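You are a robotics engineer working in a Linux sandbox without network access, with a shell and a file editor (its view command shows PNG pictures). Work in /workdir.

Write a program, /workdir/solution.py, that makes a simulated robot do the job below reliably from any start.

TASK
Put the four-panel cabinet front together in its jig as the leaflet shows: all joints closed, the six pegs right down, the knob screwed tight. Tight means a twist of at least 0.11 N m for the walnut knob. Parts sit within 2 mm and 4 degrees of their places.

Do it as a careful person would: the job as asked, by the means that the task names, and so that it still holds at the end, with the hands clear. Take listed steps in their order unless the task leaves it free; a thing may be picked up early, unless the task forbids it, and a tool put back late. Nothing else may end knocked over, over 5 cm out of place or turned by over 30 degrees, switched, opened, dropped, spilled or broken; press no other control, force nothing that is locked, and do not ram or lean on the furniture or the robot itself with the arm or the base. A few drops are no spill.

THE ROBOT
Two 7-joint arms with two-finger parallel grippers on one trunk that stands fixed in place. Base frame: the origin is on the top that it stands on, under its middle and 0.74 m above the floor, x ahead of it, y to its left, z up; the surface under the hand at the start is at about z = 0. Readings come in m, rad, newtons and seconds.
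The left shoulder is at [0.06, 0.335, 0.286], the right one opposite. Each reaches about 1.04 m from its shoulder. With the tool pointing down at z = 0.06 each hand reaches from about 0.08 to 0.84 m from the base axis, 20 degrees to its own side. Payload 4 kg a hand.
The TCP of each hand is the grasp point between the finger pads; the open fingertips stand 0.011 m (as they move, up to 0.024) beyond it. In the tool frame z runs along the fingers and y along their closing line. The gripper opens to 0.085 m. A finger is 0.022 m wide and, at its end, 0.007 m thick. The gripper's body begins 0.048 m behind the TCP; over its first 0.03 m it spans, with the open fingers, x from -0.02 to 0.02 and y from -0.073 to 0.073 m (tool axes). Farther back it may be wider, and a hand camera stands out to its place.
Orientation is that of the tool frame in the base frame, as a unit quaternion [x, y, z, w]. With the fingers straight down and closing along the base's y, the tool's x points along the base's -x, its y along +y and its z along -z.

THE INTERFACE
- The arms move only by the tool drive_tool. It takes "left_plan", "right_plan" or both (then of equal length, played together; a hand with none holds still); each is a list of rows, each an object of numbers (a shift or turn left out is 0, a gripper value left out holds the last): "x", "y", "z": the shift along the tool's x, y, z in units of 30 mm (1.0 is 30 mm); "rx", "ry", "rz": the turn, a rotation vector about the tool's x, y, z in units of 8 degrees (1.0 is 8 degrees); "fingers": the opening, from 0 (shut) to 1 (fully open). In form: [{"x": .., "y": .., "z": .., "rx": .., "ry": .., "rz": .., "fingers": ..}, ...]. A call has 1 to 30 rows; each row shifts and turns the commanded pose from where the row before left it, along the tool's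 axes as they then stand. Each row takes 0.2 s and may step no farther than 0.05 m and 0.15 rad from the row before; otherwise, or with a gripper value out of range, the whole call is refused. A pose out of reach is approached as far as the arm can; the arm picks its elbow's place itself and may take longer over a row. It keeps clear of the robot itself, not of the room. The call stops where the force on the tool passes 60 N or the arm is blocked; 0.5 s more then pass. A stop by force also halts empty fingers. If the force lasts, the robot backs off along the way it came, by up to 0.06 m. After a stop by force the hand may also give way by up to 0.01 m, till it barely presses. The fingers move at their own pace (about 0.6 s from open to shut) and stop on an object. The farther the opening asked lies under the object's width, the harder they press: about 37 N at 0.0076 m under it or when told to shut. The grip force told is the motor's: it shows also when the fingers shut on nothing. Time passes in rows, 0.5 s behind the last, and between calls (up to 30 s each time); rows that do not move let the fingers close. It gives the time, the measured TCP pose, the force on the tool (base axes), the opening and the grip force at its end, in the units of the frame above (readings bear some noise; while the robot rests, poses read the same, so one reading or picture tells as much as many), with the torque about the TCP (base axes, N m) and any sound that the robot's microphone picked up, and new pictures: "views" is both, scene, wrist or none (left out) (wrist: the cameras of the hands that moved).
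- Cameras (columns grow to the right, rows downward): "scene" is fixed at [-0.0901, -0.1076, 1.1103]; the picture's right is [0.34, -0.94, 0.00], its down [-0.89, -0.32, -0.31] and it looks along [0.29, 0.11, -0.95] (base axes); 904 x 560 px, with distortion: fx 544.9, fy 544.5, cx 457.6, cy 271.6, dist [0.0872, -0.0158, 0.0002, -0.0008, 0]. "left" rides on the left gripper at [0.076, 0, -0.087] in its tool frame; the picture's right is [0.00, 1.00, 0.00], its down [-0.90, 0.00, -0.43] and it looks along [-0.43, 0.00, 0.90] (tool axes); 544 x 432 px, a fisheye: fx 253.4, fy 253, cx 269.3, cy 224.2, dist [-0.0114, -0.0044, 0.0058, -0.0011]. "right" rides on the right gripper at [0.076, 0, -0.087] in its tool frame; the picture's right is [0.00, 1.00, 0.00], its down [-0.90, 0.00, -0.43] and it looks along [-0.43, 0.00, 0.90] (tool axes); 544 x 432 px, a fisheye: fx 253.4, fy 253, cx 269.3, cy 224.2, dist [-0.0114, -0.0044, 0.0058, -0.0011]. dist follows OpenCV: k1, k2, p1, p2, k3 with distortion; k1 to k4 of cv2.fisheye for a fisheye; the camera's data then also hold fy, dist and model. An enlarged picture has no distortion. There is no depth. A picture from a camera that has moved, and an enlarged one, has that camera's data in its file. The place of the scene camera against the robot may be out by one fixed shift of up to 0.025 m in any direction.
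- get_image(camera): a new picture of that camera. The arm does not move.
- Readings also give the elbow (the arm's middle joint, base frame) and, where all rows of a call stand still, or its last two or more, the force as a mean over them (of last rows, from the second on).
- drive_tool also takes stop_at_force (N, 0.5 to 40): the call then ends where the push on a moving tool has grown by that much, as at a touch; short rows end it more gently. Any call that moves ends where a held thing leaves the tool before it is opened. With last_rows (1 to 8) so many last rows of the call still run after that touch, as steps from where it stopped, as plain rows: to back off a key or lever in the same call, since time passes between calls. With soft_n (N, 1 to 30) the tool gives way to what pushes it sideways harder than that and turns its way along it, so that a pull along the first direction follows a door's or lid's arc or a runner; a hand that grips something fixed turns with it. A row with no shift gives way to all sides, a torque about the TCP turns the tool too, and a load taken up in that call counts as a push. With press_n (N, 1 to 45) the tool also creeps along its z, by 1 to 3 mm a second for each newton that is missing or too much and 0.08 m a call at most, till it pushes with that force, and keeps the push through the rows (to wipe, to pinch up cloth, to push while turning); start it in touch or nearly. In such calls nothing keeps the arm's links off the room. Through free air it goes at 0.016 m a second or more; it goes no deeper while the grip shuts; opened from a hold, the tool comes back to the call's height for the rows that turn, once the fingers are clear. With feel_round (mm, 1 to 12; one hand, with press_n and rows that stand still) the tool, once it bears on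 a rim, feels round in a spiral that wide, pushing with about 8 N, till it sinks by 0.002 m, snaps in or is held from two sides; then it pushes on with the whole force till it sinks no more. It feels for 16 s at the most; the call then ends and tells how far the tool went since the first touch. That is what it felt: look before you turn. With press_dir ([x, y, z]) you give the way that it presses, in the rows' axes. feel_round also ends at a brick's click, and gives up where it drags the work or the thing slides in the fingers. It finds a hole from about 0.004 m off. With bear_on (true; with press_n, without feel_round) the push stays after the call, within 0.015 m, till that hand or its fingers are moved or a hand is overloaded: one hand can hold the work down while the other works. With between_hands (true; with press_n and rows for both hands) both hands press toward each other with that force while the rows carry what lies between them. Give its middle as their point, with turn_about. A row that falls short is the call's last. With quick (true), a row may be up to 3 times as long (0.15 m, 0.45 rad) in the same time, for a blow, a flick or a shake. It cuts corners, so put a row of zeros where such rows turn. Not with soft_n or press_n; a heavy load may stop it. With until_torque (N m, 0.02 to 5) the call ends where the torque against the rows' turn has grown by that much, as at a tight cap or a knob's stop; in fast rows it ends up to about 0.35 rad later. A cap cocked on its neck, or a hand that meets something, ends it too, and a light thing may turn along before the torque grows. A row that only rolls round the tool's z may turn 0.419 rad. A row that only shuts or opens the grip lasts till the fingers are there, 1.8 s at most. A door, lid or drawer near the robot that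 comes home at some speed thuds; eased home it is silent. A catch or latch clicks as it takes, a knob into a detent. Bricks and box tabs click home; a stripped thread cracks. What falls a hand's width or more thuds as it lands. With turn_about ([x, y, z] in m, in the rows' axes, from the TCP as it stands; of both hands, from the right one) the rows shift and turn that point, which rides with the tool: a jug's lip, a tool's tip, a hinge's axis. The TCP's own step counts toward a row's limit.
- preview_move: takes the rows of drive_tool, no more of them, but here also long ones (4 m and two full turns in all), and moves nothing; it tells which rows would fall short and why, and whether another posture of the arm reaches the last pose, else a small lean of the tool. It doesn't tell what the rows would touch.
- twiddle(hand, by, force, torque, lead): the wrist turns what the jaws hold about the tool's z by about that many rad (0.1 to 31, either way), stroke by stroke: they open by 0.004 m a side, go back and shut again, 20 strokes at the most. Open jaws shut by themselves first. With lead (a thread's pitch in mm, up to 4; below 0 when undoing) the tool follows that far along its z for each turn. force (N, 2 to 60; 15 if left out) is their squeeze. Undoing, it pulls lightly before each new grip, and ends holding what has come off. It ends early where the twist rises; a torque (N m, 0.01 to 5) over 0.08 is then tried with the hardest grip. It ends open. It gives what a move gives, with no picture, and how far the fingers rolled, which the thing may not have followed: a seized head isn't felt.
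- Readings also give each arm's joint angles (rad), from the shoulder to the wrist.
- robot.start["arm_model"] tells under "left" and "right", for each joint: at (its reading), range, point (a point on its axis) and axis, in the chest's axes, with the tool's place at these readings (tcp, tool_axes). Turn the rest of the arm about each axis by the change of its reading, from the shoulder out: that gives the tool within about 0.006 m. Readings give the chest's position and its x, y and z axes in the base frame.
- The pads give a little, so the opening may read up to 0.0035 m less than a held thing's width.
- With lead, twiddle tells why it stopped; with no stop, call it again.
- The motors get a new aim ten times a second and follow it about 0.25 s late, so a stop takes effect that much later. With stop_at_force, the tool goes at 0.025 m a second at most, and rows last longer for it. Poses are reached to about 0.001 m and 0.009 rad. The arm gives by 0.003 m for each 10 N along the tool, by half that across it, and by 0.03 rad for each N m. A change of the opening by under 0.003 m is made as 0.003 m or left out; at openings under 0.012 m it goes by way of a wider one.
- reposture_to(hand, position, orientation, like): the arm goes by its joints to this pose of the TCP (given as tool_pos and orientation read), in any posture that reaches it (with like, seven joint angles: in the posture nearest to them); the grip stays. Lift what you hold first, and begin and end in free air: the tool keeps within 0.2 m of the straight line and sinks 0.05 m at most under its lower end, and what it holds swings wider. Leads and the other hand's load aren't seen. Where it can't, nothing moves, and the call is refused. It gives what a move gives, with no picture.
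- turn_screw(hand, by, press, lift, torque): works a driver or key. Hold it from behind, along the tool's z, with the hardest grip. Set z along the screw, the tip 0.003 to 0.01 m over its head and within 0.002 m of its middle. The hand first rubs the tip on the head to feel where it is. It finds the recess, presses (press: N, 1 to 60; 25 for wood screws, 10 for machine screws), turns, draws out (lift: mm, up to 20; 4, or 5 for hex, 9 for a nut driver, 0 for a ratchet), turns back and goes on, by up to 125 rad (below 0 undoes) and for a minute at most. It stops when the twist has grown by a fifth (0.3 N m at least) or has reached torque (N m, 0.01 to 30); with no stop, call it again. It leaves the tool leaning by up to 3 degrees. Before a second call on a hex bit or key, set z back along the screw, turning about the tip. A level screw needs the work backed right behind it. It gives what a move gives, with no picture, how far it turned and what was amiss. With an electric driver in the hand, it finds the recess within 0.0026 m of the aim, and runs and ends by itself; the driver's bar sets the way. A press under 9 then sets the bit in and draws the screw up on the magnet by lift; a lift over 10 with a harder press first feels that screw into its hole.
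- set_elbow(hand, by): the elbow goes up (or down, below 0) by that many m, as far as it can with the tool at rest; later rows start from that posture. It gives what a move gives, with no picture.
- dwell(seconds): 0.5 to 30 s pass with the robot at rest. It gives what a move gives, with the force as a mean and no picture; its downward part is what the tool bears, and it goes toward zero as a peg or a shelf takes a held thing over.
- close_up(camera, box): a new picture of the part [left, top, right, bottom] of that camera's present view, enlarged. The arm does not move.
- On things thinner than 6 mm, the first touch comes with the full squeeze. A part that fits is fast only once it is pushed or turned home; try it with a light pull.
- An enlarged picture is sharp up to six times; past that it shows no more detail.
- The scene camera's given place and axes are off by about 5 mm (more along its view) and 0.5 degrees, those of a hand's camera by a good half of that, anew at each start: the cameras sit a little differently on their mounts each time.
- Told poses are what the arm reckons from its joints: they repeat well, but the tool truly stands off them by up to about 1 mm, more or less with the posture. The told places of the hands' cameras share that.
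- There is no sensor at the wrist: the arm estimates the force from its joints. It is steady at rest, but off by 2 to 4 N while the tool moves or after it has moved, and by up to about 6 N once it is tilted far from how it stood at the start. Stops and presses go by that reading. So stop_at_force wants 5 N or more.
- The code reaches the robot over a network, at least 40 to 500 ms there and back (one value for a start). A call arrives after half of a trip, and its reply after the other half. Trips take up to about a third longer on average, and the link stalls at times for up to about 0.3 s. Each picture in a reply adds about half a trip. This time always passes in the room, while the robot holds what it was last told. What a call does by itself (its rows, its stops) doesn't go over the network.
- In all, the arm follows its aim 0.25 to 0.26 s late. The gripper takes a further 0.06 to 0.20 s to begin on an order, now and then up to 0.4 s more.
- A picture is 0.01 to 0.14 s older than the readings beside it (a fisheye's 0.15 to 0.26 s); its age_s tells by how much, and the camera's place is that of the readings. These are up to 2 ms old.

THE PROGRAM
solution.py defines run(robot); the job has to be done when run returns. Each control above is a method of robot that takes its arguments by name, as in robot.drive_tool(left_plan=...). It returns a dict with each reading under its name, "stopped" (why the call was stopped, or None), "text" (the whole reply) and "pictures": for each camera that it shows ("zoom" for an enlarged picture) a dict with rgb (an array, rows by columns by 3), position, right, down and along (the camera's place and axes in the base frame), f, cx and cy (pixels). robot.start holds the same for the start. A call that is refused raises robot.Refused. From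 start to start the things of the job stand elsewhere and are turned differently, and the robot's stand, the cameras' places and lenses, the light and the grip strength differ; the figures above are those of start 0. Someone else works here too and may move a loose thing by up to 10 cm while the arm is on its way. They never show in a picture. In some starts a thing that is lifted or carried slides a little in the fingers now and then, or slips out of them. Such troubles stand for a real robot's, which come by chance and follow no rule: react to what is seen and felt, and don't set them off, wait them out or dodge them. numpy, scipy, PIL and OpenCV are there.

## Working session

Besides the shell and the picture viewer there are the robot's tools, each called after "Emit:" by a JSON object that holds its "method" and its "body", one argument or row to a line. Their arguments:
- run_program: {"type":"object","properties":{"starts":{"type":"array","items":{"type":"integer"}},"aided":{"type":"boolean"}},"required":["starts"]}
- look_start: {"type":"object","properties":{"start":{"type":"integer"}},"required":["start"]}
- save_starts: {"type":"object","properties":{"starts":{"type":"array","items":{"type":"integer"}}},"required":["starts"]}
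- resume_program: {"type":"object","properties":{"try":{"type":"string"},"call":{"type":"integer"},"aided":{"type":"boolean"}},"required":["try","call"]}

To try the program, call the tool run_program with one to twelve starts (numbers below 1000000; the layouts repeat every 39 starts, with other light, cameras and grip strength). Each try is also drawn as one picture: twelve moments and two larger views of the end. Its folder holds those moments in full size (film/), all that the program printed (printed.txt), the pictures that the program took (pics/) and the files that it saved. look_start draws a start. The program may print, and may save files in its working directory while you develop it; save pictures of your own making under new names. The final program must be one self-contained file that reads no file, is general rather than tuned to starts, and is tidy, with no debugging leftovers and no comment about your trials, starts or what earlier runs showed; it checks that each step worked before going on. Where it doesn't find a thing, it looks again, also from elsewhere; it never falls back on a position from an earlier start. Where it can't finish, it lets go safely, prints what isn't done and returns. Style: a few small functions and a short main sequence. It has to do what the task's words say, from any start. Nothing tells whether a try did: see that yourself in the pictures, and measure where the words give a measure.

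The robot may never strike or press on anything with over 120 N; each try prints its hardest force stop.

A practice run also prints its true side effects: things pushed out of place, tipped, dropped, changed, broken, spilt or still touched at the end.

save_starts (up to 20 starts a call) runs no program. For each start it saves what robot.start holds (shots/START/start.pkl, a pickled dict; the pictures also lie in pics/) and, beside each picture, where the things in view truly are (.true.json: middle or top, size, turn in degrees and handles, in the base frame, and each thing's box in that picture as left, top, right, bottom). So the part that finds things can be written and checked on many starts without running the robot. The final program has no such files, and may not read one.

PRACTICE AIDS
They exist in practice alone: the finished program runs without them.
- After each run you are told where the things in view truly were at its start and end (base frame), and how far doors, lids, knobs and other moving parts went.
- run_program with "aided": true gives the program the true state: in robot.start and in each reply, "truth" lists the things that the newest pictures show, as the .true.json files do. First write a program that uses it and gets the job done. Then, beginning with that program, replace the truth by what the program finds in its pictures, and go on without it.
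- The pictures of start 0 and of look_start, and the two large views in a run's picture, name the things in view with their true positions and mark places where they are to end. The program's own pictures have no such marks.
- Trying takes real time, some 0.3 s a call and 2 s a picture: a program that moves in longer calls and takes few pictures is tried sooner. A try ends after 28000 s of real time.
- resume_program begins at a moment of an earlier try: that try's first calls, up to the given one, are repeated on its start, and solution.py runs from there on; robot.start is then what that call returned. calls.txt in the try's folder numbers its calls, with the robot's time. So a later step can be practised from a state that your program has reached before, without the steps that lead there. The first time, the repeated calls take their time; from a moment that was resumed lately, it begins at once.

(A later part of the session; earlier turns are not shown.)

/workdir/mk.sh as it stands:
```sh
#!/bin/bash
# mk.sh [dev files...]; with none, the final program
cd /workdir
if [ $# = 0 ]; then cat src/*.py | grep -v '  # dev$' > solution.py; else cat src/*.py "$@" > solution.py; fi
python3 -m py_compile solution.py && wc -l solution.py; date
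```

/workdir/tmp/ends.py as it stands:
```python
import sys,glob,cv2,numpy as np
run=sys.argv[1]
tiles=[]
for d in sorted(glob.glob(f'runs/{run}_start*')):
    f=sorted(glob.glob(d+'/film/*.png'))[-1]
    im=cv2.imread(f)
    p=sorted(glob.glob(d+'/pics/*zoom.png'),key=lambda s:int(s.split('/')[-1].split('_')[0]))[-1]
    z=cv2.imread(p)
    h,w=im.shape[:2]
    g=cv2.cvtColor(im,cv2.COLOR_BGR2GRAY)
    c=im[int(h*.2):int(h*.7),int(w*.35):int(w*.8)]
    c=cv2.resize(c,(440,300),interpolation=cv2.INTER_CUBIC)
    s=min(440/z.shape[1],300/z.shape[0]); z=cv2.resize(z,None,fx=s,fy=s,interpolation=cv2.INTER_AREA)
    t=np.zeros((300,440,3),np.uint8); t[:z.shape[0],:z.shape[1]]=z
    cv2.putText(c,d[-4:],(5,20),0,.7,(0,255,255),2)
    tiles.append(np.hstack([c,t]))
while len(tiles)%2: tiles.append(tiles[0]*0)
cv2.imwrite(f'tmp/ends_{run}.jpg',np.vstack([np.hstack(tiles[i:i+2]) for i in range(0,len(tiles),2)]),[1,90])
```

Emit:
{"method": "run_program", "body": {
  "starts": [1040,1043,1041,1036],
  "aided": true
}}

```text
start 1040: the program ran to its end; ended at 307 s after 122 calls; force stops 0; side effects: none; picture: runs/042_start1040/film.png
truly, at the start (base frame, m): plain stile middle [0.119, 0.175, 0.01], turned 11.0 degrees; knob stile middle [0.319, 0.286, 0.014], turned -2.0 degrees; end rail middle [0.175, 0.417, 0.01], turned -83.0 degrees; double-grooved rail middle [0.53, 0.424, 0.01], turned -56.0 degrees; end rail middle [0.259, 0.353, 0.01], turned 97.0 degrees; muntin bar middle [0.599, -0.355, 0.01], turned 54.0 degrees; raised panel middle [0.371, -0.234, 0.01], turned -90.0 degrees; raised panel middle [0.121, -0.106, 0.01], turned -124.0 degrees; muntin bar middle [0.266, -0.421, 0.01], turned -53.0 degrees; raised panel middle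 [0.368, -0.36, 0.01], turned -89.0 degrees; raised panel middle [0.191, -0.263, 0.01], turned -122.0 degrees; draw peg middle [0.456, -0.199, 0.029], turned -86.0 degrees; draw peg middle [0.458, -0.234, 0.029], turned -86.0 degrees; draw peg middle [0.46, -0.269, 0.029], turned -86.0 degrees; draw peg middle [0.462, -0.304, 0.029], turned -86.0 degrees; draw peg middle [0.465, -0.339, 0.029], turned -86.0 degrees
truly, at the end (base frame, m): plain stile middle [0.119, 0.175, 0.01], turned 11.0 degrees; knob stile middle [0.319, 0.286, 0.014], turned -2.0 degrees; end rail middle [0.175, 0.417, 0.01], turned -83.0 degrees; double-grooved rail middle [0.53, 0.424, 0.01], turned -56.0 degrees; end rail middle [0.259, 0.353, 0.01], turned 97.0 degrees; muntin bar middle [0.599, -0.355, 0.01], turned 54.0 degrees; raised panel middle [0.371, -0.234, 0.01], turned -90.0 degrees; raised panel middle [0.247, 0.06, 0.022], turned 90.0 degrees; muntin bar middle [0.266, -0.421, 0.01], turned -53.0 degrees; raised panel middle [0.368, -0.36, 0.01], turned -89.0 degrees; raised panel middle [0.508, -0.481, 0.01], turned -135.0 degrees; draw peg middle [0.456, -0.199, 0.029], turned -86.0 degrees; draw peg middle [0.458, -0.234, 0.029], turned -86.0 degrees; draw peg middle [0.46, -0.269, 0.029], turned -86.0 degrees; draw peg middle [0.462, -0.304, 0.029], turned -86.0 degrees; draw peg middle [0.465, -0.339, 0.029], turned -86.0 degrees

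start 1043: the program ran to its end; ended at 697 s after 297 calls; force stops 0; side effects: none; picture: runs/042_start1043/film.png
truly, at the start (base frame, m): plain stile middle [0.317, 0.296, 0.01], turned 2.0 degrees; knob stile middle [0.354, 0.371, 0.014], turned 4.0 degrees; end rail middle [0.37, 0.587, 0.01], turned -90.0 degrees; double-grooved rail middle [0.519, 0.496, 0.01], turned -167.0 degrees; end rail middle [0.261, 0.49, 0.01], turned 90.0 degrees; muntin bar middle [0.462, -0.382, 0.01], turned -38.0 degrees; raised panel middle [0.395, -0.144, 0.01], turned -106.0 degrees; raised panel middle [0.177, -0.124, 0.01], turned -83.0 degrees; muntin bar middle [0.156, -0.239, 0.01], turned 58.0 degrees; raised panel middle [0.288, -0.148, 0.01], turned -108.0 degrees; raised panel middle [0.261, -0.283, 0.01], turned -92.0 degrees; draw peg middle [0.506, -0.103, 0.029], turned -74.0 degrees; draw peg middle [0.515, -0.136, 0.029], turned -74.0 degrees; draw peg middle [0.525, -0.17, 0.029], turned -74.0 degrees; draw peg middle [0.535, -0.204, 0.029], turned -74.0 degrees; draw peg middle [0.544, -0.237, 0.029], turned -74.0 degrees
truly, at the end (base frame, m): plain stile middle [0.317, 0.296, 0.01], turned 2.0 degrees; knob stile middle [0.354, 0.371, 0.014], turned 4.0 degrees; end rail middle [0.37, 0.587, 0.01], turned -90.0 degrees; double-grooved rail middle [0.519, 0.496, 0.01], turned -167.0 degrees; end rail middle [0.261, 0.49, 0.01], turned 90.0 degrees; muntin bar middle [0.462, -0.382, 0.01], turned -38.0 degrees; raised panel middle [0.395, -0.144, 0.01], turned -106.0 degrees; raised panel middle [0.246, 0.158, 0.022], turned -90.0 degrees; muntin bar middle [0.471, -0.256, 0.01], turned -90.0 degrees; raised panel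 middle [0.288, -0.148, 0.01], turned -108.0 degrees; raised panel middle [0.271, -0.278, 0.01], turned -93.0 degrees; draw peg middle [0.506, -0.103, 0.029], turned -74.0 degrees; draw peg middle [0.515, -0.136, 0.029], turned -74.0 degrees; draw peg middle [0.525, -0.17, 0.029], turned -74.0 degrees; draw peg middle [0.535, -0.204, 0.029], turned -74.0 degrees; draw peg middle [0.544, -0.237, 0.029], turned -74.0 degrees

start 1041: the program ran to its end; ended at 373 s after 133 calls; force stops 0; side effects: none; picture: runs/042_start1041/film.png
truly, at the start (base frame, m): plain stile middle [0.365, 0.203, 0.01], turned -3.0 degrees; knob stile middle [0.525, 0.289, 0.014], turned 176.0 degrees; end rail middle [0.117, 0.235, 0.01], turned 77.0 degrees; double-grooved rail middle [0.376, 0.349, 0.01], turned 89.0 degrees; end rail middle [0.421, 0.446, 0.01], turned 122.0 degrees; muntin bar middle [0.454, -0.48, 0.01], turned 103.0 degrees; raised panel middle [0.343, -0.232, 0.01], turned -98.0 degrees; raised panel middle [0.24, -0.23, 0.01], turned -89.0 degrees; muntin bar middle [0.593, -0.363, 0.01], turned 95.0 degrees; raised panel middle [0.329, -0.359, 0.01], turned -81.0 degrees; raised panel middle [0.213, -0.39, 0.01], turned -127.0 degrees; draw peg middle [0.438, -0.202, 0.029], turned -94.0 degrees; draw peg middle [0.435, -0.237, 0.029], turned -94.0 degrees; draw peg middle [0.433, -0.272, 0.029], turned -94.0 degrees; draw peg middle [0.43, -0.307, 0.029], turned -94.0 degrees; draw peg middle [0.428, -0.342, 0.029], turned -94.0 degrees
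truly, at the end (base frame, m): plain stile middle [0.365, 0.203, 0.01], turned -3.0 degrees; knob stile middle [0.525, 0.289, 0.014], turned 176.0 degrees; end rail middle [0.117, 0.235, 0.01], turned 77.0 degrees; double-grooved rail middle [0.376, 0.349, 0.01], turned 89.0 degrees; end rail middle [0.421, 0.446, 0.01], turned 122.0 degrees; muntin bar middle [0.454, -0.48, 0.01], turned 103.0 degrees; raised panel middle [0.248, 0.06, 0.022], turned -90.0 degrees; raised panel middle [0.593, 0.363, 0.01], turned 1.0 degrees; muntin bar middle [0.593, -0.363, 0.01], turned 95.0 degrees; raised panel middle [0.329, -0.359, 0.01], turned -81.0 degrees; raised panel middle [0.352, 0.524, 0.01], turned 46.0 degrees; draw peg middle [0.438, -0.202, 0.029], turned -94.0 degrees; draw peg middle [0.435, -0.237, 0.029], turned -94.0 degrees; draw peg middle [0.433, -0.272, 0.029], turned -94.0 degrees; draw peg middle [0.43, -0.307, 0.029], turned -94.0 degrees; draw peg middle [0.428, -0.342, 0.029], turned -94.0 degrees

start 1036: the program ran to its end; ended at 85 s after 45 calls; force stops 0; side effects: none; picture: runs/042_start1036/film.png
truly, at the start (base frame, m): plain stile middle [0.506, -0.213, 0.01], turned -87.0 degrees; knob stile middle [0.115, 0.064, 0.014], turned -83.0 degrees; end rail middle [0.308, 0.06, 0.01], turned -79.0 degrees; double-grooved rail middle [0.339, 0.237, 0.01], turned 0.0 degrees; end rail middle [0.234, 0.28, 0.01], turned -30.0 degrees; muntin bar middle [0.398, -0.425, 0.01], turned -95.0 degrees; raised panel middle [0.331, -0.423, 0.01], turned -94.0 degrees; raised panel middle [0.214, -0.447, 0.01], turned -111.0 degrees; muntin bar middle [0.471, -0.685, 0.01], turned -130.0 degrees; raised panel middle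 [0.39, -0.566, 0.01], turned -98.0 degrees; raised panel middle [0.285, -0.58, 0.01], turned -114.0 degrees; draw peg middle [0.472, -0.409, 0.029], turned -86.0 degrees; draw peg middle [0.475, -0.444, 0.029], turned -86.0 degrees; draw peg middle [0.477, -0.478, 0.029], turned -86.0 degrees; draw peg middle [0.48, -0.513, 0.029], turned -86.0 degrees; draw peg middle [0.483, -0.548, 0.029], turned -86.0 degrees
truly, at the end (base frame, m): plain stile middle [0.506, -0.213, 0.01], turned -87.0 degrees; knob stile middle [0.115, 0.064, 0.014], turned -83.0 degrees; end rail middle [0.308, 0.06, 0.01], turned -79.0 degrees; double-grooved rail middle [0.339, 0.237, 0.01], turned 0.0 degrees; end rail middle [0.234, 0.28, 0.01], turned -30.0 degrees; muntin bar middle [0.398, -0.425, 0.01], turned -95.0 degrees; raised panel middle [0.331, -0.423, 0.01], turned -94.0 degrees; raised panel middle [0.214, -0.447, 0.01], turned -111.0 degrees; muntin bar middle [0.471, -0.685, 0.01], turned -130.0 degrees; raised panel middle [0.39, -0.566, 0.01], turned -98.0 degrees; raised panel middle [0.285, -0.58, 0.01], turned -114.0 degrees; draw peg middle [0.472, -0.409, 0.029], turned -86.0 degrees; draw peg middle [0.475, -0.444, 0.029], turned -86.0 degrees; draw peg middle [0.477, -0.478, 0.029], turned -86.0 degrees; draw peg middle [0.48, -0.513, 0.029], turned -86.0 degrees; draw peg middle [0.483, -0.548, 0.029], turned -86.0 degrees
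```

```bash
cd /workdir && for s in 1040 1043 1041 1036; do echo == $s; grep -n -E 'STAG|RECOVER|trying again|Traceback|Error|SET RIGHT|END|SHOVE' runs/042_start$s/printed.txt | cut -c1-200; done; ./mk.sh; grep -c dev solution.py; awk 'length>120' solution.py | wc -l; python3 -m pyflakes solution.py 2>&1 | head
```

```text
== 1040
90:STAGED 10 66 53 {'name': 'raised panel', 'centre': [0.124, -0.295, 0.02], 'size': [0.093, 0.053, 0.019], 'yaw': -56.0, 'tilt': 46, 'foot_top_z': [-0.005, 0.046]}
92:the panel is staged (harness); trying again
108:the panel had to be drawn clear; trying again
116:SHOVE [ 123. -294.] 124.0 ('right', array([  61.49, -202.81]))
125:the panel had to be drawn clear; trying again
145:RECOVERED 46
146:END clock 307.4 calls 122 cpu 49.397047899
== 1043
91:STAGED 10 66 53 {'name': 'raised panel', 'centre': [0.129, -0.299, 0.01], 'size': [0.093, 0.053, 0.019], 'yaw': -61.0, 'tilt': 0, 'foot_top_z': [0.0, 0.019]}
93:the panel is staged (harness); trying again
100:SHOVE [ 128.69 -299.95] 118.47497967659103 ('right', array([  76.25, -203.25]))
110:the panel had to be drawn clear; trying again
130:the panel slipped out of the fingers; trying again
149:RECOVERED 0
162:STAGING TROUBLE the right arm refused an order: row 1 steps farther than a row can; nothing moved
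182:STAGED 30 72 51 {'name': 'raised panel', 'centre': [0.122, -0.288, 0.01], 'size': [0.093, 0.053, 0.019], 'yaw': -68.0, 'tilt': 0, 'foot_top_z': [0.0, 0.019]}
184:the panel is staged (harness); trying again
193:SHOVE [ 121.7 -287.7] 112.24749796765911 ('right', array([  80.05, -185.89]))
202:the panel had to be drawn clear; trying again
223:RECOVERED 0
236:STAGING TROUBLE the right arm refused an order: row 1 steps farther than a row can; nothing moved
258:STAGED 20 68 52 {'name': 'raised panel', 'centre': [0.146, -0.317, 0.01], 'size': [0.093, 0.053, 0.019], 'yaw': -59.0, 'tilt': 0, 'foot_top_z': [0.0, 0.019]}
260:the panel is staged (harness); trying again
267:SHOVE [ 145.75 -316.96] 121.36123882212506 ('right', array([  88.51, -223.03]))
277:the panel had to be drawn clear; trying again
294:the panel had to be drawn clear; trying again
311:the panel slipped out of the fingers; trying again
337:SET RIGHT panel
355:RECOVERED 0
356:END clock 697.4 calls 297 cpu 66.663174027
== 1041
104:STAGED 10 66 53 {'name': 'raised panel', 'centre': [0.134, -0.341, 0.02], 'size': [0.093, 0.053, 0.019], 'yaw': -97.0, 'tilt': 45, 'foot_top_z': [-0.005, 0.046]}
106:the panel is staged (harness); trying again
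122:the panel had to be drawn clear; trying again
129:SHOVE [ 132. -342.] 80.0 ('right', array([ 151.1 , -233.67]))
139:the panel had to be drawn clear; trying again
159:RECOVERED 45
160:END clock 372.9 calls 133 cpu 50.558563354
== 1036
55:NO STAGING 10 66
56:NO STAGING 30 72
57:NO STAGING 20 68
58:END clock 83.5 calls 45 cpu 13.857463603
1826 solution.py
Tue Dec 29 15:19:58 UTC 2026
0
0
python3.13: No module named pyflakes
```

```bash
cd /workdir && cp solution.py tmp/solution_043.py && rm -rf tmp/src_043 && cp -r src tmp/src_043 && tail -22 solution.py && md5sum solution.py
```

```text
    for seat in SEATS:
        persist(bench, install, seat)
    while bench.loose(*PEGS):
        persist(bench, drive_peg)
    persist(bench, screw_knob)
    persist(bench, push_front)
    for arm in bench.arms:
        persist(bench, park, arm)


def run(robot):
    bench = Bench(robot, [Arm(robot, name) for name in ('left', 'right')])
    try:
        views = [View(bench, arm, robot.start['pictures'][arm.name]) for arm in bench.arms]
        bench.jig = find_jig(bench, views)
        bench.leaflet = find_leaflet(bench, views)
        persist(bench, look_round)
        assemble(bench)
        print('The cabinet front is together.')
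    except Trouble as trouble:
        left = [part.name or part.kind for part in bench.parts if not part.fitted and part.kind != 'rack']
        print(f'Not done, because {trouble}. Not fitted: {", ".join(left) or "nothing"}.')
9dfedd0f9fa379c8972a1212b1f686c0  solution.py
```

Emit:
{"method": "run_program", "body": {
  "starts": [1047,1048,1049,1050,1051,1052,1053,1054,1055,1056,1057,1058]
}}

```text
start 1047: the program ran to its end; ended at 1027 s after 447 calls; force stops 0; side effects: none; picture: runs/043_start1047/film.png
truly, at the start (base frame, m): plain stile middle [0.385, 0.193, 0.01], turned -11.0 degrees; knob stile middle [0.446, 0.273, 0.014], turned -177.0 degrees; end rail middle [0.211, 0.476, 0.01], turned -147.0 degrees; double-grooved rail middle [0.469, 0.397, 0.01], turned -94.0 degrees; end rail middle [0.339, 0.461, 0.01], turned -9.0 degrees; muntin bar middle [0.22, -0.503, 0.01], turned -18.0 degrees; raised panel middle [0.347, -0.228, 0.01], turned -96.0 degrees; raised panel middle [0.147, -0.215, 0.01], turned -68.0 degrees; muntin bar middle [0.453, -0.517, 0.01], turned -132.0 degrees; raised panel middle [0.373, -0.37, 0.01], turned -89.0 degrees; raised panel middle [0.261, -0.327, 0.01], turned -73.0 degrees; draw peg middle [0.454, -0.236, 0.029], turned -88.0 degrees; draw peg middle [0.455, -0.271, 0.029], turned -88.0 degrees; draw peg middle [0.457, -0.306, 0.029], turned -88.0 degrees; draw peg middle [0.458, -0.341, 0.029], turned -88.0 degrees; draw peg middle [0.459, -0.376, 0.029], turned -88.0 degrees
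truly, at the end (base frame, m): plain stile middle [0.422, 0.002, 0.022], turned -90.0 degrees; knob stile middle [0.285, 0.002, 0.026], turned 90.0 degrees; end rail middle [0.353, -0.112, 0.022], turned 90.0 degrees; double-grooved rail middle [0.354, 0.002, 0.022], turned -90.0 degrees; end rail middle [0.354, 0.115, 0.022], turned -90.0 degrees; muntin bar middle [0.353, -0.055, 0.022], turned 90.0 degrees; raised panel middle [0.384, 0.058, 0.022], turned -90.0 degrees; raised panel middle [0.321, -0.055, 0.022], turned -90.0 degrees; muntin bar middle [0.353, 0.058, 0.022], turned -90.0 degrees; raised panel middle [0.384, -0.055, 0.022], turned 90.0 degrees; raised panel middle [0.321, 0.058, 0.022], turned -90.0 degrees; draw peg middle [0.416, -0.112, 0.035], turned -56.0 degrees; draw peg middle [0.416, 0.002, 0.035], turned -56.0 degrees; draw peg middle [0.417, 0.116, 0.035], turned -34.0 degrees; draw peg middle [0.291, 0.116, 0.035], turned -34.0 degrees; draw peg middle [0.29, 0.002, 0.035], turned -30.0 degrees
The cabinet front is together.

start 1048: the program ran to its end; ended at 1098 s after 457 calls; force stops 0; side effects: none; picture: runs/043_start1048/film.png
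truly, at the start (base frame, m): plain stile middle [0.228, 0.206, 0.01], turned 13.0 degrees; knob stile middle [0.493, 0.017, 0.014], turned 84.0 degrees; end rail middle [0.297, 0.334, 0.01], turned -66.0 degrees; double-grooved rail middle [0.424, 0.382, 0.01], turned -7.0 degrees; end rail middle [0.492, 0.229, 0.01], turned -92.0 degrees; muntin bar middle [0.175, 0.017, 0.01], turned -37.0 degrees; raised panel middle [0.377, -0.277, 0.01], turned -86.0 degrees; raised panel middle [0.275, -0.286, 0.01], turned -73.0 degrees; muntin bar middle [0.088, -0.174, 0.01], turned -84.0 degrees; raised panel middle [0.349, -0.413, 0.01], turned -67.0 degrees; raised panel middle [0.223, -0.422, 0.01], turned -107.0 degrees; draw peg middle [0.5, -0.274, 0.029], turned -101.0 degrees; draw peg middle [0.493, -0.308, 0.029], turned -101.0 degrees; draw peg middle [0.487, -0.342, 0.029], turned -101.0 degrees; draw peg middle [0.481, -0.377, 0.029], turned -101.0 degrees; draw peg middle [0.474, -0.411, 0.029], turned -101.0 degrees
truly, at the end (base frame, m): plain stile middle [0.422, -0.048, 0.022], turned -90.0 degrees; knob stile middle [0.285, -0.048, 0.026], turned 90.0 degrees; end rail middle [0.353, -0.162, 0.022], turned 90.0 degrees; double-grooved rail middle [0.353, -0.048, 0.022], turned -90.0 degrees; end rail middle [0.354, 0.066, 0.022], turned -90.0 degrees; muntin bar middle [0.353, 0.009, 0.022], turned -90.0 degrees; raised panel middle [0.384, -0.104, 0.022], turned -90.0 degrees; raised panel middle [0.321, 0.009, 0.022], turned -90.0 degrees; muntin bar middle [0.353, -0.104, 0.022], turned -90.0 degrees; raised panel middle [0.385, 0.009, 0.022], turned 89.0 degrees; raised panel middle [0.321, -0.104, 0.022], turned -90.0 degrees; draw peg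 middle [0.416, -0.162, 0.035], turned -102.0 degrees; draw peg middle [0.416, -0.048, 0.035], turned -56.0 degrees; draw peg middle [0.416, 0.066, 0.035], turned -34.0 degrees; draw peg middle [0.291, 0.066, 0.035], turned -56.0 degrees; draw peg middle [0.29, -0.048, 0.035], turned -34.0 degrees
the panel slipped out of the fingers; trying again
The cabinet front is together.

start 1049: the program ran to its end; ended at 1042 s after 461 calls; force stops 0; side effects: none; picture: runs/043_start1049/film.png
truly, at the start (base frame, m): plain stile middle [0.158, 0.228, 0.01], turned -171.0 degrees; knob stile middle [0.271, 0.527, 0.014], turned -15.0 degrees; end rail middle [0.288, 0.424, 0.01], turned -84.0 degrees; double-grooved rail middle [0.414, 0.308, 0.01], turned 74.0 degrees; end rail middle [0.245, 0.309, 0.01], turned 94.0 degrees; muntin bar middle [0.449, -0.248, 0.01], turned -65.0 degrees; raised panel middle [0.328, -0.178, 0.01], turned -85.0 degrees; raised panel middle [0.171, -0.169, 0.01], turned -113.0 degrees; muntin bar middle [0.465, -0.414, 0.01], turned 42.0 degrees; raised panel middle [0.329, -0.297, 0.01], turned -95.0 degrees; raised panel middle [0.178, -0.303, 0.01], turned -93.0 degrees; draw peg middle [0.525, -0.154, 0.029], turned -89.0 degrees; draw peg middle [0.526, -0.189, 0.029], turned -89.0 degrees; draw peg middle [0.526, -0.224, 0.029], turned -89.0 degrees; draw peg middle [0.527, -0.259, 0.029], turned -89.0 degrees; draw peg middle [0.528, -0.294, 0.029], turned -89.0 degrees
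truly, at the end (base frame, m): plain stile middle [0.422, 0.052, 0.022], turned -90.0 degrees; knob stile middle [0.285, 0.053, 0.026], turned 90.0 degrees; end rail middle [0.353, 0.166, 0.022], turned -90.0 degrees; double-grooved rail middle [0.353, 0.052, 0.022], turned 90.0 degrees; end rail middle [0.354, -0.062, 0.022], turned 90.0 degrees; muntin bar middle [0.353, -0.005, 0.022], turned 90.0 degrees; raised panel middle [0.384, -0.005, 0.022], turned -90.0 degrees; raised panel middle [0.384, 0.109, 0.022], turned -90.0 degrees; muntin bar middle [0.353, 0.109, 0.022], turned 90.0 degrees; raised panel middle [0.321, 0.109, 0.022], turned -90.0 degrees; raised panel middle [0.321, -0.004, 0.022], turned -90.0 degrees; draw peg middle [0.416, -0.062, 0.035], turned -123.0 degrees; draw peg middle [0.416, 0.052, 0.035], turned -57.0 degrees; draw peg middle [0.416, 0.166, 0.035], turned -35.0 degrees; draw peg middle [0.291, 0.167, 0.035], turned -34.0 degrees; draw peg middle [0.291, 0.053, 0.035], turned -33.0 degrees
The cabinet front is together.

start 1050: the program ran to its end; ended at 1294 s after 521 calls; force stops 0; side effects: none; picture: runs/043_start1050/film.png
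truly, at the start (base frame, m): plain stile middle [0.151, 0.227, 0.01], turned -1.0 degrees; knob stile middle [0.506, 0.097, 0.014], turned -85.0 degrees; end rail middle [0.198, 0.455, 0.01], turned 80.0 degrees; double-grooved rail middle [0.519, 0.421, 0.01], turned -175.0 degrees; end rail middle [0.381, 0.259, 0.01], turned 117.0 degrees; muntin bar middle [0.215, -0.441, 0.01], turned 172.0 degrees; raised panel middle [0.348, -0.253, 0.01], turned -95.0 degrees; raised panel middle [0.166, -0.168, 0.01], turned -64.0 degrees; muntin bar middle [0.454, -0.434, 0.01], turned -124.0 degrees; raised panel middle [0.354, -0.366, 0.01], turned -92.0 degrees; raised panel middle [0.152, -0.359, 0.01], turned -94.0 degrees; draw peg middle [0.505, -0.131, 0.029], turned -111.0 degrees; draw peg middle [0.492, -0.163, 0.029], turned -111.0 degrees; draw peg middle [0.479, -0.196, 0.029], turned -111.0 degrees; draw peg middle [0.466, -0.229, 0.029], turned -111.0 degrees; draw peg middle [0.454, -0.261, 0.029], turned -111.0 degrees
truly, at the end (base frame, m): plain stile middle [0.422, 0.001, 0.022], turned -90.0 degrees; knob stile middle [0.285, 0.001, 0.026], turned 90.0 degrees; end rail middle [0.353, -0.113, 0.022], turned 90.0 degrees; double-grooved rail middle [0.353, 0.002, 0.022], turned 90.0 degrees; end rail middle [0.354, 0.116, 0.022], turned -90.0 degrees; muntin bar middle [0.353, -0.055, 0.022], turned -90.0 degrees; raised panel middle [0.384, 0.059, 0.022], turned -90.0 degrees; raised panel middle [0.321, 0.059, 0.022], turned -90.0 degrees; muntin bar middle [0.353, 0.059, 0.022], turned -90.0 degrees; raised panel middle [0.384, -0.055, 0.022], turned 90.0 degrees; raised panel middle [0.321, -0.055, 0.022], turned -90.0 degrees; draw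 peg middle [0.416, -0.113, 0.035], turned -124.0 degrees; draw peg middle [0.416, 0.001, 0.035], turned -11.0 degrees; draw peg middle [0.291, 0.116, 0.035], turned -56.0 degrees; draw peg middle [0.29, 0.001, 0.035], turned -55.0 degrees; draw peg middle [0.29, -0.113, 0.035], turned -101.0 degrees
the end rail caught on its way in; trying again
the end rail caught on its way in; trying again
the panel had to be drawn clear; trying again
a peg did not go right down; trying again
the peg is not where it was thought to be; trying again
The cabinet front is together.

start 1051: the program ran to its end; ended at 1073 s after 462 calls; force stops 0; side effects: none; picture: runs/043_start1051/film.png
truly, at the start (base frame, m): plain stile middle [0.137, 0.197, 0.01], turned 11.0 degrees; knob stile middle [0.362, 0.28, 0.014], turned -4.0 degrees; end rail middle [0.225, 0.355, 0.01], turned -84.0 degrees; double-grooved rail middle [0.461, 0.41, 0.01], turned -172.0 degrees; end rail middle [0.293, 0.471, 0.01], turned 131.0 degrees; muntin bar middle [0.514, -0.481, 0.01], turned 116.0 degrees; raised panel middle [0.346, -0.235, 0.01], turned -105.0 degrees; raised panel middle [0.153, -0.176, 0.01], turned -78.0 degrees; muntin bar middle [0.546, -0.376, 0.01], turned -178.0 degrees; raised panel middle [0.345, -0.353, 0.01], turned -98.0 degrees; raised panel middle [0.157, -0.321, 0.01], turned -101.0 degrees; draw peg middle [0.448, -0.217, 0.029], turned -93.0 degrees; draw peg middle [0.446, -0.252, 0.029], turned -93.0 degrees; draw peg middle [0.444, -0.287, 0.029], turned -93.0 degrees; draw peg middle [0.443, -0.322, 0.029], turned -93.0 degrees; draw peg middle [0.441, -0.357, 0.029], turned -93.0 degrees
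truly, at the end (base frame, m): plain stile middle [0.422, 0.002, 0.022], turned -90.0 degrees; knob stile middle [0.285, 0.003, 0.026], turned 90.0 degrees; end rail middle [0.353, -0.112, 0.022], turned 90.0 degrees; double-grooved rail middle [0.353, 0.002, 0.022], turned 90.0 degrees; end rail middle [0.354, 0.116, 0.022], turned -90.0 degrees; muntin bar middle [0.353, -0.054, 0.022], turned -90.0 degrees; raised panel middle [0.384, 0.059, 0.022], turned -90.0 degrees; raised panel middle [0.321, 0.059, 0.022], turned -90.0 degrees; muntin bar middle [0.353, 0.059, 0.022], turned -90.0 degrees; raised panel middle [0.384, -0.054, 0.022], turned -90.0 degrees; raised panel middle [0.321, -0.054, 0.022], turned -90.0 degrees; draw peg middle [0.416, -0.112, 0.035], turned -101.0 degrees; draw peg middle [0.416, 0.002, 0.035], turned -56.0 degrees; draw peg middle [0.416, 0.116, 0.035], turned -34.0 degrees; draw peg middle [0.291, 0.117, 0.035], turned -34.0 degrees; draw peg middle [0.291, 0.002, 0.035], turned -55.0 degrees
the end rail slipped out of the fingers; trying again
The cabinet front is together.

start 1052: the program ran to its end; ended at 1073 s after 468 calls; force stops 0; side effects: none; picture: runs/043_start1052/film.png
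truly, at the start (base frame, m): plain stile middle [0.284, 0.209, 0.01], turned -5.0 degrees; knob stile middle [0.373, 0.277, 0.014], turned 0.0 degrees; end rail middle [0.479, 0.426, 0.01], turned -103.0 degrees; double-grooved rail middle [0.432, 0.357, 0.01], turned 90.0 degrees; end rail middle [0.264, 0.39, 0.01], turned -21.0 degrees; muntin bar middle [0.096, -0.149, 0.01], turned 113.0 degrees; raised panel middle [0.332, -0.233, 0.01], turned -90.0 degrees; raised panel middle [0.229, -0.251, 0.01], turned -90.0 degrees; muntin bar middle [0.483, -0.411, 0.01], turned -108.0 degrees; raised panel middle [0.33, -0.368, 0.01], turned -90.0 degrees; raised panel middle [0.208, -0.388, 0.01], turned -113.0 degrees; draw peg middle [0.42, -0.198, 0.029], turned -94.0 degrees; draw peg middle [0.418, -0.233, 0.029], turned -94.0 degrees; draw peg middle [0.415, -0.268, 0.029], turned -94.0 degrees; draw peg middle [0.413, -0.303, 0.029], turned -94.0 degrees; draw peg middle [0.411, -0.338, 0.029], turned -94.0 degrees
truly, at the end (base frame, m): plain stile middle [0.422, 0.001, 0.022], turned -90.0 degrees; knob stile middle [0.285, 0.001, 0.026], turned 90.0 degrees; end rail middle [0.354, 0.115, 0.022], turned -90.0 degrees; double-grooved rail middle [0.353, 0.001, 0.022], turned 90.0 degrees; end rail middle [0.353, -0.113, 0.022], turned 90.0 degrees; muntin bar middle [0.353, -0.055, 0.022], turned 90.0 degrees; raised panel middle [0.384, 0.059, 0.022], turned -90.0 degrees; raised panel middle [0.321, 0.058, 0.022], turned -90.0 degrees; muntin bar middle [0.353, 0.058, 0.022], turned -90.0 degrees; raised panel middle [0.384, -0.055, 0.022], turned 90.0 degrees; raised panel middle [0.321, -0.056, 0.022], turned -90.0 degrees; draw peg middle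 [0.416, -0.113, 0.035], turned -82.0 degrees; draw peg middle [0.416, 0.001, 0.035], turned -101.0 degrees; draw peg middle [0.416, 0.115, 0.035], turned -34.0 degrees; draw peg middle [0.291, 0.115, 0.035], turned -34.0 degrees; draw peg middle [0.291, 0.001, 0.035], turned -33.0 degrees
the muntin slipped out of the fingers; trying again
the muntin slipped out of the fingers; trying again
The cabinet front is together.

start 1053: the program ran to its end; ended at 1137 s after 464 calls; force stops 0; side effects: none; picture: runs/043_start1053/film.png
truly, at the start (base frame, m): plain stile middle [0.487, 0.14, 0.01], turned -94.0 degrees; knob stile middle [0.589, 0.383, 0.014], turned -107.0 degrees; end rail middle [0.263, 0.485, 0.01], turned -107.0 degrees; double-grooved rail middle [0.178, 0.229, 0.01], turned 155.0 degrees; end rail middle [0.392, 0.544, 0.01], turned 0.0 degrees; muntin bar middle [0.409, -0.178, 0.01], turned -93.0 degrees; raised panel middle [0.346, -0.189, 0.01], turned -95.0 degrees; raised panel middle [0.178, -0.073, 0.01], turned -84.0 degrees; muntin bar middle [0.126, -0.21, 0.01], turned -138.0 degrees; raised panel middle [0.337, -0.306, 0.01], turned -103.0 degrees; raised panel middle [0.238, -0.32, 0.01], turned -124.0 degrees; draw peg middle [0.468, -0.176, 0.029], turned -93.0 degrees; draw peg middle [0.467, -0.21, 0.029], turned -93.0 degrees; draw peg middle [0.465, -0.245, 0.029], turned -93.0 degrees; draw peg middle [0.463, -0.28, 0.029], turned -93.0 degrees; draw peg middle [0.461, -0.315, 0.029], turned -93.0 degrees
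truly, at the end (base frame, m): plain stile middle [0.422, 0.052, 0.022], turned -90.0 degrees; knob stile middle [0.285, 0.052, 0.026], turned 90.0 degrees; end rail middle [0.353, -0.062, 0.022], turned 90.0 degrees; double-grooved rail middle [0.354, 0.052, 0.022], turned 90.0 degrees; end rail middle [0.354, 0.166, 0.022], turned -90.0 degrees; muntin bar middle [0.353, 0.109, 0.022], turned -90.0 degrees; raised panel middle [0.384, -0.005, 0.022], turned -90.0 degrees; raised panel middle [0.384, 0.109, 0.022], turned -90.0 degrees; muntin bar middle [0.353, -0.005, 0.022], turned 90.0 degrees; raised panel middle [0.321, 0.109, 0.022], turned -90.0 degrees; raised panel middle [0.321, -0.005, 0.022], turned -90.0 degrees; draw peg middle [0.416, -0.063, 0.035], turned -99.0 degrees; draw peg middle [0.416, 0.052, 0.035], turned -56.0 degrees; draw peg middle [0.416, 0.165, 0.035], turned -34.0 degrees; draw peg middle [0.291, 0.166, 0.035], turned -34.0 degrees; draw peg middle [0.29, 0.052, 0.035], turned -34.0 degrees
the end rail was not between the fingers; trying again
The cabinet front is together.

start 1054: the program ran to its end; ended at 1077 s after 478 calls; force stops 0; side effects: none; picture: runs/043_start1054/film.png
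truly, at the start (base frame, m): plain stile middle [0.488, 0.078, 0.01], turned -91.0 degrees; knob stile middle [0.185, 0.205, 0.014], turned -2.0 degrees; end rail middle [0.318, 0.312, 0.01], turned -89.0 degrees; double-grooved rail middle [0.487, 0.374, 0.01], turned 150.0 degrees; end rail middle [0.319, 0.435, 0.01], turned 166.0 degrees; muntin bar middle [0.483, -0.487, 0.01], turned -38.0 degrees; raised panel middle [0.346, -0.244, 0.01], turned -94.0 degrees; raised panel middle [0.144, -0.176, 0.01], turned -62.0 degrees; muntin bar middle [0.303, -0.531, 0.01], turned -141.0 degrees; raised panel middle [0.341, -0.358, 0.01], turned -99.0 degrees; raised panel middle [0.199, -0.396, 0.01], turned -76.0 degrees; draw peg middle [0.421, -0.204, 0.029], turned -89.0 degrees; draw peg middle [0.422, -0.239, 0.029], turned -89.0 degrees; draw peg middle [0.422, -0.274, 0.029], turned -89.0 degrees; draw peg middle [0.423, -0.309, 0.029], turned -89.0 degrees; draw peg middle [0.423, -0.344, 0.029], turned -89.0 degrees
truly, at the end (base frame, m): plain stile middle [0.422, 0.002, 0.022], turned -90.0 degrees; knob stile middle [0.285, 0.002, 0.026], turned 90.0 degrees; end rail middle [0.353, 0.116, 0.022], turned -90.0 degrees; double-grooved rail middle [0.353, 0.002, 0.022], turned 90.0 degrees; end rail middle [0.353, -0.112, 0.022], turned 90.0 degrees; muntin bar middle [0.354, 0.059, 0.022], turned 90.0 degrees; raised panel middle [0.385, 0.059, 0.022], turned -90.0 degrees; raised panel middle [0.321, 0.058, 0.022], turned -90.0 degrees; muntin bar middle [0.353, -0.055, 0.022], turned -90.0 degrees; raised panel middle [0.384, -0.055, 0.022], turned 90.0 degrees; raised panel middle [0.321, -0.056, 0.022], turned -90.0 degrees; draw peg middle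 [0.417, -0.112, 0.035], turned -101.0 degrees; draw peg middle [0.416, 0.002, 0.035], turned -56.0 degrees; draw peg middle [0.416, 0.116, 0.035], turned -34.0 degrees; draw peg middle [0.29, 0.116, 0.035], turned -34.0 degrees; draw peg middle [0.29, 0.002, 0.035], turned -31.0 degrees
the panel slipped out of the fingers; trying again
the panel slipped out of the fingers; trying again
The cabinet front is together.

start 1055: the program ran to its end; ended at 1094 s after 462 calls; force stops 0; side effects: none; picture: runs/043_start1055/film.png
truly, at the start (base frame, m): plain stile middle [0.187, 0.135, 0.01], turned -163.0 degrees; knob stile middle [0.504, 0.203, 0.014], turned -179.0 degrees; end rail middle [0.485, 0.325, 0.01], turned -152.0 degrees; double-grooved rail middle [0.426, 0.141, 0.01], turned -99.0 degrees; end rail middle [0.251, 0.321, 0.01], turned -12.0 degrees; muntin bar middle [0.487, -0.605, 0.01], turned -96.0 degrees; raised panel middle [0.326, -0.323, 0.01], turned -87.0 degrees; raised panel middle [0.207, -0.341, 0.01], turned -68.0 degrees; muntin bar middle [0.22, -0.562, 0.01], turned 24.0 degrees; raised panel middle [0.333, -0.455, 0.01], turned -87.0 degrees; raised panel middle [0.228, -0.466, 0.01], turned -98.0 degrees; draw peg middle [0.409, -0.329, 0.029], turned -90.0 degrees; draw peg middle [0.409, -0.364, 0.029], turned -90.0 degrees; draw peg middle [0.409, -0.399, 0.029], turned -90.0 degrees; draw peg middle [0.409, -0.434, 0.029], turned -90.0 degrees; draw peg middle [0.409, -0.469, 0.029], turned -90.0 degrees
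truly, at the end (base frame, m): plain stile middle [0.422, -0.098, 0.022], turned -90.0 degrees; knob stile middle [0.285, -0.099, 0.026], turned 90.0 degrees; end rail middle [0.353, 0.016, 0.022], turned -90.0 degrees; double-grooved rail middle [0.353, -0.099, 0.022], turned -90.0 degrees; end rail middle [0.353, -0.213, 0.022], turned 90.0 degrees; muntin bar middle [0.353, -0.155, 0.022], turned -90.0 degrees; raised panel middle [0.384, -0.155, 0.022], turned 90.0 degrees; raised panel middle [0.321, -0.155, 0.022], turned 90.0 degrees; muntin bar middle [0.353, -0.041, 0.022], turned 90.0 degrees; raised panel middle [0.384, -0.041, 0.022], turned 90.0 degrees; raised panel middle [0.321, -0.041, 0.022], turned 90.0 degrees; draw peg middle [0.416, -0.213, 0.035], turned -103.0 degrees; draw peg middle [0.416, -0.098, 0.035], turned -56.0 degrees; draw peg middle [0.416, 0.016, 0.035], turned -56.0 degrees; draw peg middle [0.291, 0.015, 0.035], turned 11.0 degrees; draw peg middle [0.29, -0.099, 0.035], turned 12.0 degrees
the end rail slipped out of the fingers; trying again
The cabinet front is together.

start 1056: the program ran to its end; ended at 1097 s after 446 calls; force stops 0; side effects: none; picture: runs/043_start1056/film.png
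truly, at the start (base frame, m): plain stile middle [0.296, 0.304, 0.01], turned 3.0 degrees; knob stile middle [0.28, 0.365, 0.014], turned 0.0 degrees; end rail middle [0.331, 0.449, 0.01], turned 90.0 degrees; double-grooved rail middle [0.496, 0.572, 0.01], turned 156.0 degrees; end rail middle [0.197, 0.536, 0.01], turned -166.0 degrees; muntin bar middle [0.135, -0.074, 0.01], turned -109.0 degrees; raised panel middle [0.332, -0.127, 0.01], turned -87.0 degrees; raised panel middle [0.258, -0.132, 0.01], turned -93.0 degrees; muntin bar middle [0.291, -0.415, 0.01], turned 122.0 degrees; raised panel middle [0.336, -0.269, 0.01], turned -89.0 degrees; raised panel middle [0.233, -0.303, 0.01], turned -91.0 degrees; draw peg middle [0.435, -0.155, 0.029], turned -98.0 degrees; draw peg middle [0.431, -0.19, 0.029], turned -98.0 degrees; draw peg middle [0.426, -0.224, 0.029], turned -98.0 degrees; draw peg middle [0.421, -0.259, 0.029], turned -98.0 degrees; draw peg middle [0.416, -0.294, 0.029], turned -98.0 degrees
truly, at the end (base frame, m): plain stile middle [0.422, 0.102, 0.022], turned -90.0 degrees; knob stile middle [0.285, 0.102, 0.026], turned 90.0 degrees; end rail middle [0.354, 0.216, 0.022], turned -90.0 degrees; double-grooved rail middle [0.354, 0.102, 0.022], turned 90.0 degrees; end rail middle [0.353, -0.012, 0.022], turned 90.0 degrees; muntin bar middle [0.353, 0.158, 0.022], turned -90.0 degrees; raised panel middle [0.384, 0.045, 0.022], turned -90.0 degrees; raised panel middle [0.384, 0.159, 0.022], turned -90.0 degrees; muntin bar middle [0.353, 0.045, 0.022], turned 90.0 degrees; raised panel middle [0.321, 0.158, 0.022], turned -90.0 degrees; raised panel middle [0.321, 0.045, 0.022], turned -90.0 degrees; draw peg middle [0.417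, -0.012, 0.035], turned -79.0 degrees; draw peg middle [0.416, 0.102, 0.035], turned -56.0 degrees; draw peg middle [0.417, 0.216, 0.035], turned -56.0 degrees; draw peg middle [0.291, 0.216, 0.035], turned -57.0 degrees; draw peg middle [0.291, 0.102, 0.035], turned -33.0 degrees
The cabinet front is together.

start 1057: the program ran to its end; ended at 1245 s after 506 calls; force stops 0; side effects: none; picture: runs/043_start1057/film.png
truly, at the start (base frame, m): plain stile middle [0.381, 0.099, 0.01], turned 0.0 degrees; knob stile middle [0.429, 0.177, 0.014], turned -2.0 degrees; end rail middle [0.185, 0.214, 0.01], turned -118.0 degrees; double-grooved rail middle [0.527, 0.316, 0.01], turned -39.0 degrees; end rail middle [0.319, 0.389, 0.01], turned 22.0 degrees; muntin bar middle [0.54, -0.372, 0.01], turned 45.0 degrees; raised panel middle [0.338, -0.342, 0.01], turned -84.0 degrees; raised panel middle [0.202, -0.345, 0.01], turned -97.0 degrees; muntin bar middle [0.509, -0.595, 0.01], turned -25.0 degrees; raised panel middle [0.337, -0.463, 0.01], turned -90.0 degrees; raised panel middle [0.183, -0.478, 0.01], turned -95.0 degrees; draw peg middle [0.427, -0.317, 0.029], turned -92.0 degrees; draw peg middle [0.426, -0.352, 0.029], turned -92.0 degrees; draw peg middle [0.425, -0.387, 0.029], turned -92.0 degrees; draw peg middle [0.424, -0.422, 0.029], turned -92.0 degrees; draw peg middle [0.423, -0.457, 0.029], turned -92.0 degrees
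truly, at the end (base frame, m): plain stile middle [0.422, -0.098, 0.022], turned -90.0 degrees; knob stile middle [0.285, -0.097, 0.026], turned 90.0 degrees; end rail middle [0.353, -0.212, 0.022], turned 90.0 degrees; double-grooved rail middle [0.353, -0.098, 0.022], turned -90.0 degrees; end rail middle [0.354, 0.016, 0.022], turned -90.0 degrees; muntin bar middle [0.353, -0.155, 0.022], turned -90.0 degrees; raised panel middle [0.385, -0.155, 0.022], turned 90.0 degrees; raised panel middle [0.321, -0.155, 0.022], turned -90.0 degrees; muntin bar middle [0.353, -0.041, 0.022], turned 90.0 degrees; raised panel middle [0.385, -0.041, 0.022], turned 90.0 degrees; raised panel middle [0.322, -0.041, 0.022], turned 90.0 degrees; draw peg middle [0.417, -0.212, 0.035], turned -56.0 degrees; draw peg middle [0.416, -0.098, 0.035], turned -59.0 degrees; draw peg middle [0.417, 0.016, 0.035], turned -89.0 degrees; draw peg middle [0.291, 0.017, 0.035], turned -34.0 degrees; draw peg middle [0.291, -0.097, 0.035], turned 33.0 degrees
the plain stile slipped out of the fingers; trying again
the plain stile slipped out of the fingers; trying again
The cabinet front is together.

start 1058: the program ran to its end; ended at 1057 s after 443 calls; force stops 0; side effects: none; picture: runs/043_start1058/film.png
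truly, at the start (base frame, m): plain stile middle [0.34, 0.223, 0.01], turned -1.0 degrees; knob stile middle [0.391, 0.281, 0.014], turned -2.0 degrees; end rail middle [0.305, 0.363, 0.01], turned -88.0 degrees; double-grooved rail middle [0.408, 0.445, 0.01], turned -89.0 degrees; end rail middle [0.163, 0.408, 0.01], turned 170.0 degrees; muntin bar middle [0.583, -0.471, 0.01], turned -163.0 degrees; raised panel middle [0.346, -0.252, 0.01], turned -83.0 degrees; raised panel middle [0.146, -0.143, 0.01], turned -67.0 degrees; muntin bar middle [0.459, -0.467, 0.01], turned -148.0 degrees; raised panel middle [0.327, -0.366, 0.01], turned -89.0 degrees; raised panel middle [0.22, -0.4, 0.01], turned -127.0 degrees; draw peg middle [0.467, -0.204, 0.029], turned -96.0 degrees; draw peg middle [0.463, -0.239, 0.029], turned -96.0 degrees; draw peg middle [0.459, -0.273, 0.029], turned -96.0 degrees; draw peg middle [0.456, -0.308, 0.029], turned -96.0 degrees; draw peg middle [0.452, -0.343, 0.029], turned -96.0 degrees
truly, at the end (base frame, m): plain stile middle [0.422, 0.002, 0.022], turned -90.0 degrees; knob stile middle [0.285, 0.001, 0.026], turned 90.0 degrees; end rail middle [0.354, 0.116, 0.022], turned -90.0 degrees; double-grooved rail middle [0.353, 0.002, 0.022], turned -90.0 degrees; end rail middle [0.353, -0.112, 0.022], turned 90.0 degrees; muntin bar middle [0.353, -0.055, 0.022], turned -90.0 degrees; raised panel middle [0.384, -0.055, 0.022], turned -90.0 degrees; raised panel middle [0.321, 0.058, 0.022], turned -90.0 degrees; muntin bar middle [0.353, 0.059, 0.022], turned -90.0 degrees; raised panel middle [0.385, 0.059, 0.022], turned 89.0 degrees; raised panel middle [0.321, -0.056, 0.022], turned -90.0 degrees; draw peg middle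 [0.417, -0.112, 0.035], turned -98.0 degrees; draw peg middle [0.416, 0.002, 0.035], turned -90.0 degrees; draw peg middle [0.416, 0.116, 0.035], turned -32.0 degrees; draw peg middle [0.291, 0.115, 0.035], turned -34.0 degrees; draw peg middle [0.291, 0.001, 0.035], turned -33.0 degrees
The cabinet front is together.
```

```bash
cd /workdir && python3 tmp/ends.py 043 && md5sum solution.py runs/043_start1050/solution.py && for s in runs/043_*; do echo $s $(grep -c twiddle $s/calls.txt) $(ls $s/pics/*.png | wc -l); done; ls runs/043_start1050/pics | grep png | tail -32 | tr '\n' ' '
```

```text
9dfedd0f9fa379c8972a1212b1f686c0  solution.py
9dfedd0f9fa379c8972a1212b1f686c0  runs/043_start1050/solution.py
runs/043_start1047 3 79
runs/043_start1048 3 81
runs/043_start1049 3 80
runs/043_start1050 3 93
runs/043_start1051 3 82
runs/043_start1052 3 84
runs/043_start1053 3 82
runs/043_start1054 3 85
runs/043_start1055 3 82
runs/043_start1056 3 79
runs/043_start1057 3 90
runs/043_start1058 3 79
340_right.png 343_zoom.png 347_zoom.png 358_zoom.png 372_zoom.png 374_zoom.png 385_zoom.png 397_zoom.png 399_zoom.png 405_zoom.png 416_zoom.png 422_zoom.png 444_zoom.png 446_zoom.png 448_right.png 449_zoom.png 451_right.png 453_zoom.png 456_zoom.png 466_zoom.png 473_zoom.png 484_zoom.png 490_zoom.png 503_zoom.png 509_zoom.png 519_zoom.png 525_zoom.png 536_zoom.png 542_zoom.png 552_zoom.png 559_zoom.png 578_zoom.png 
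```

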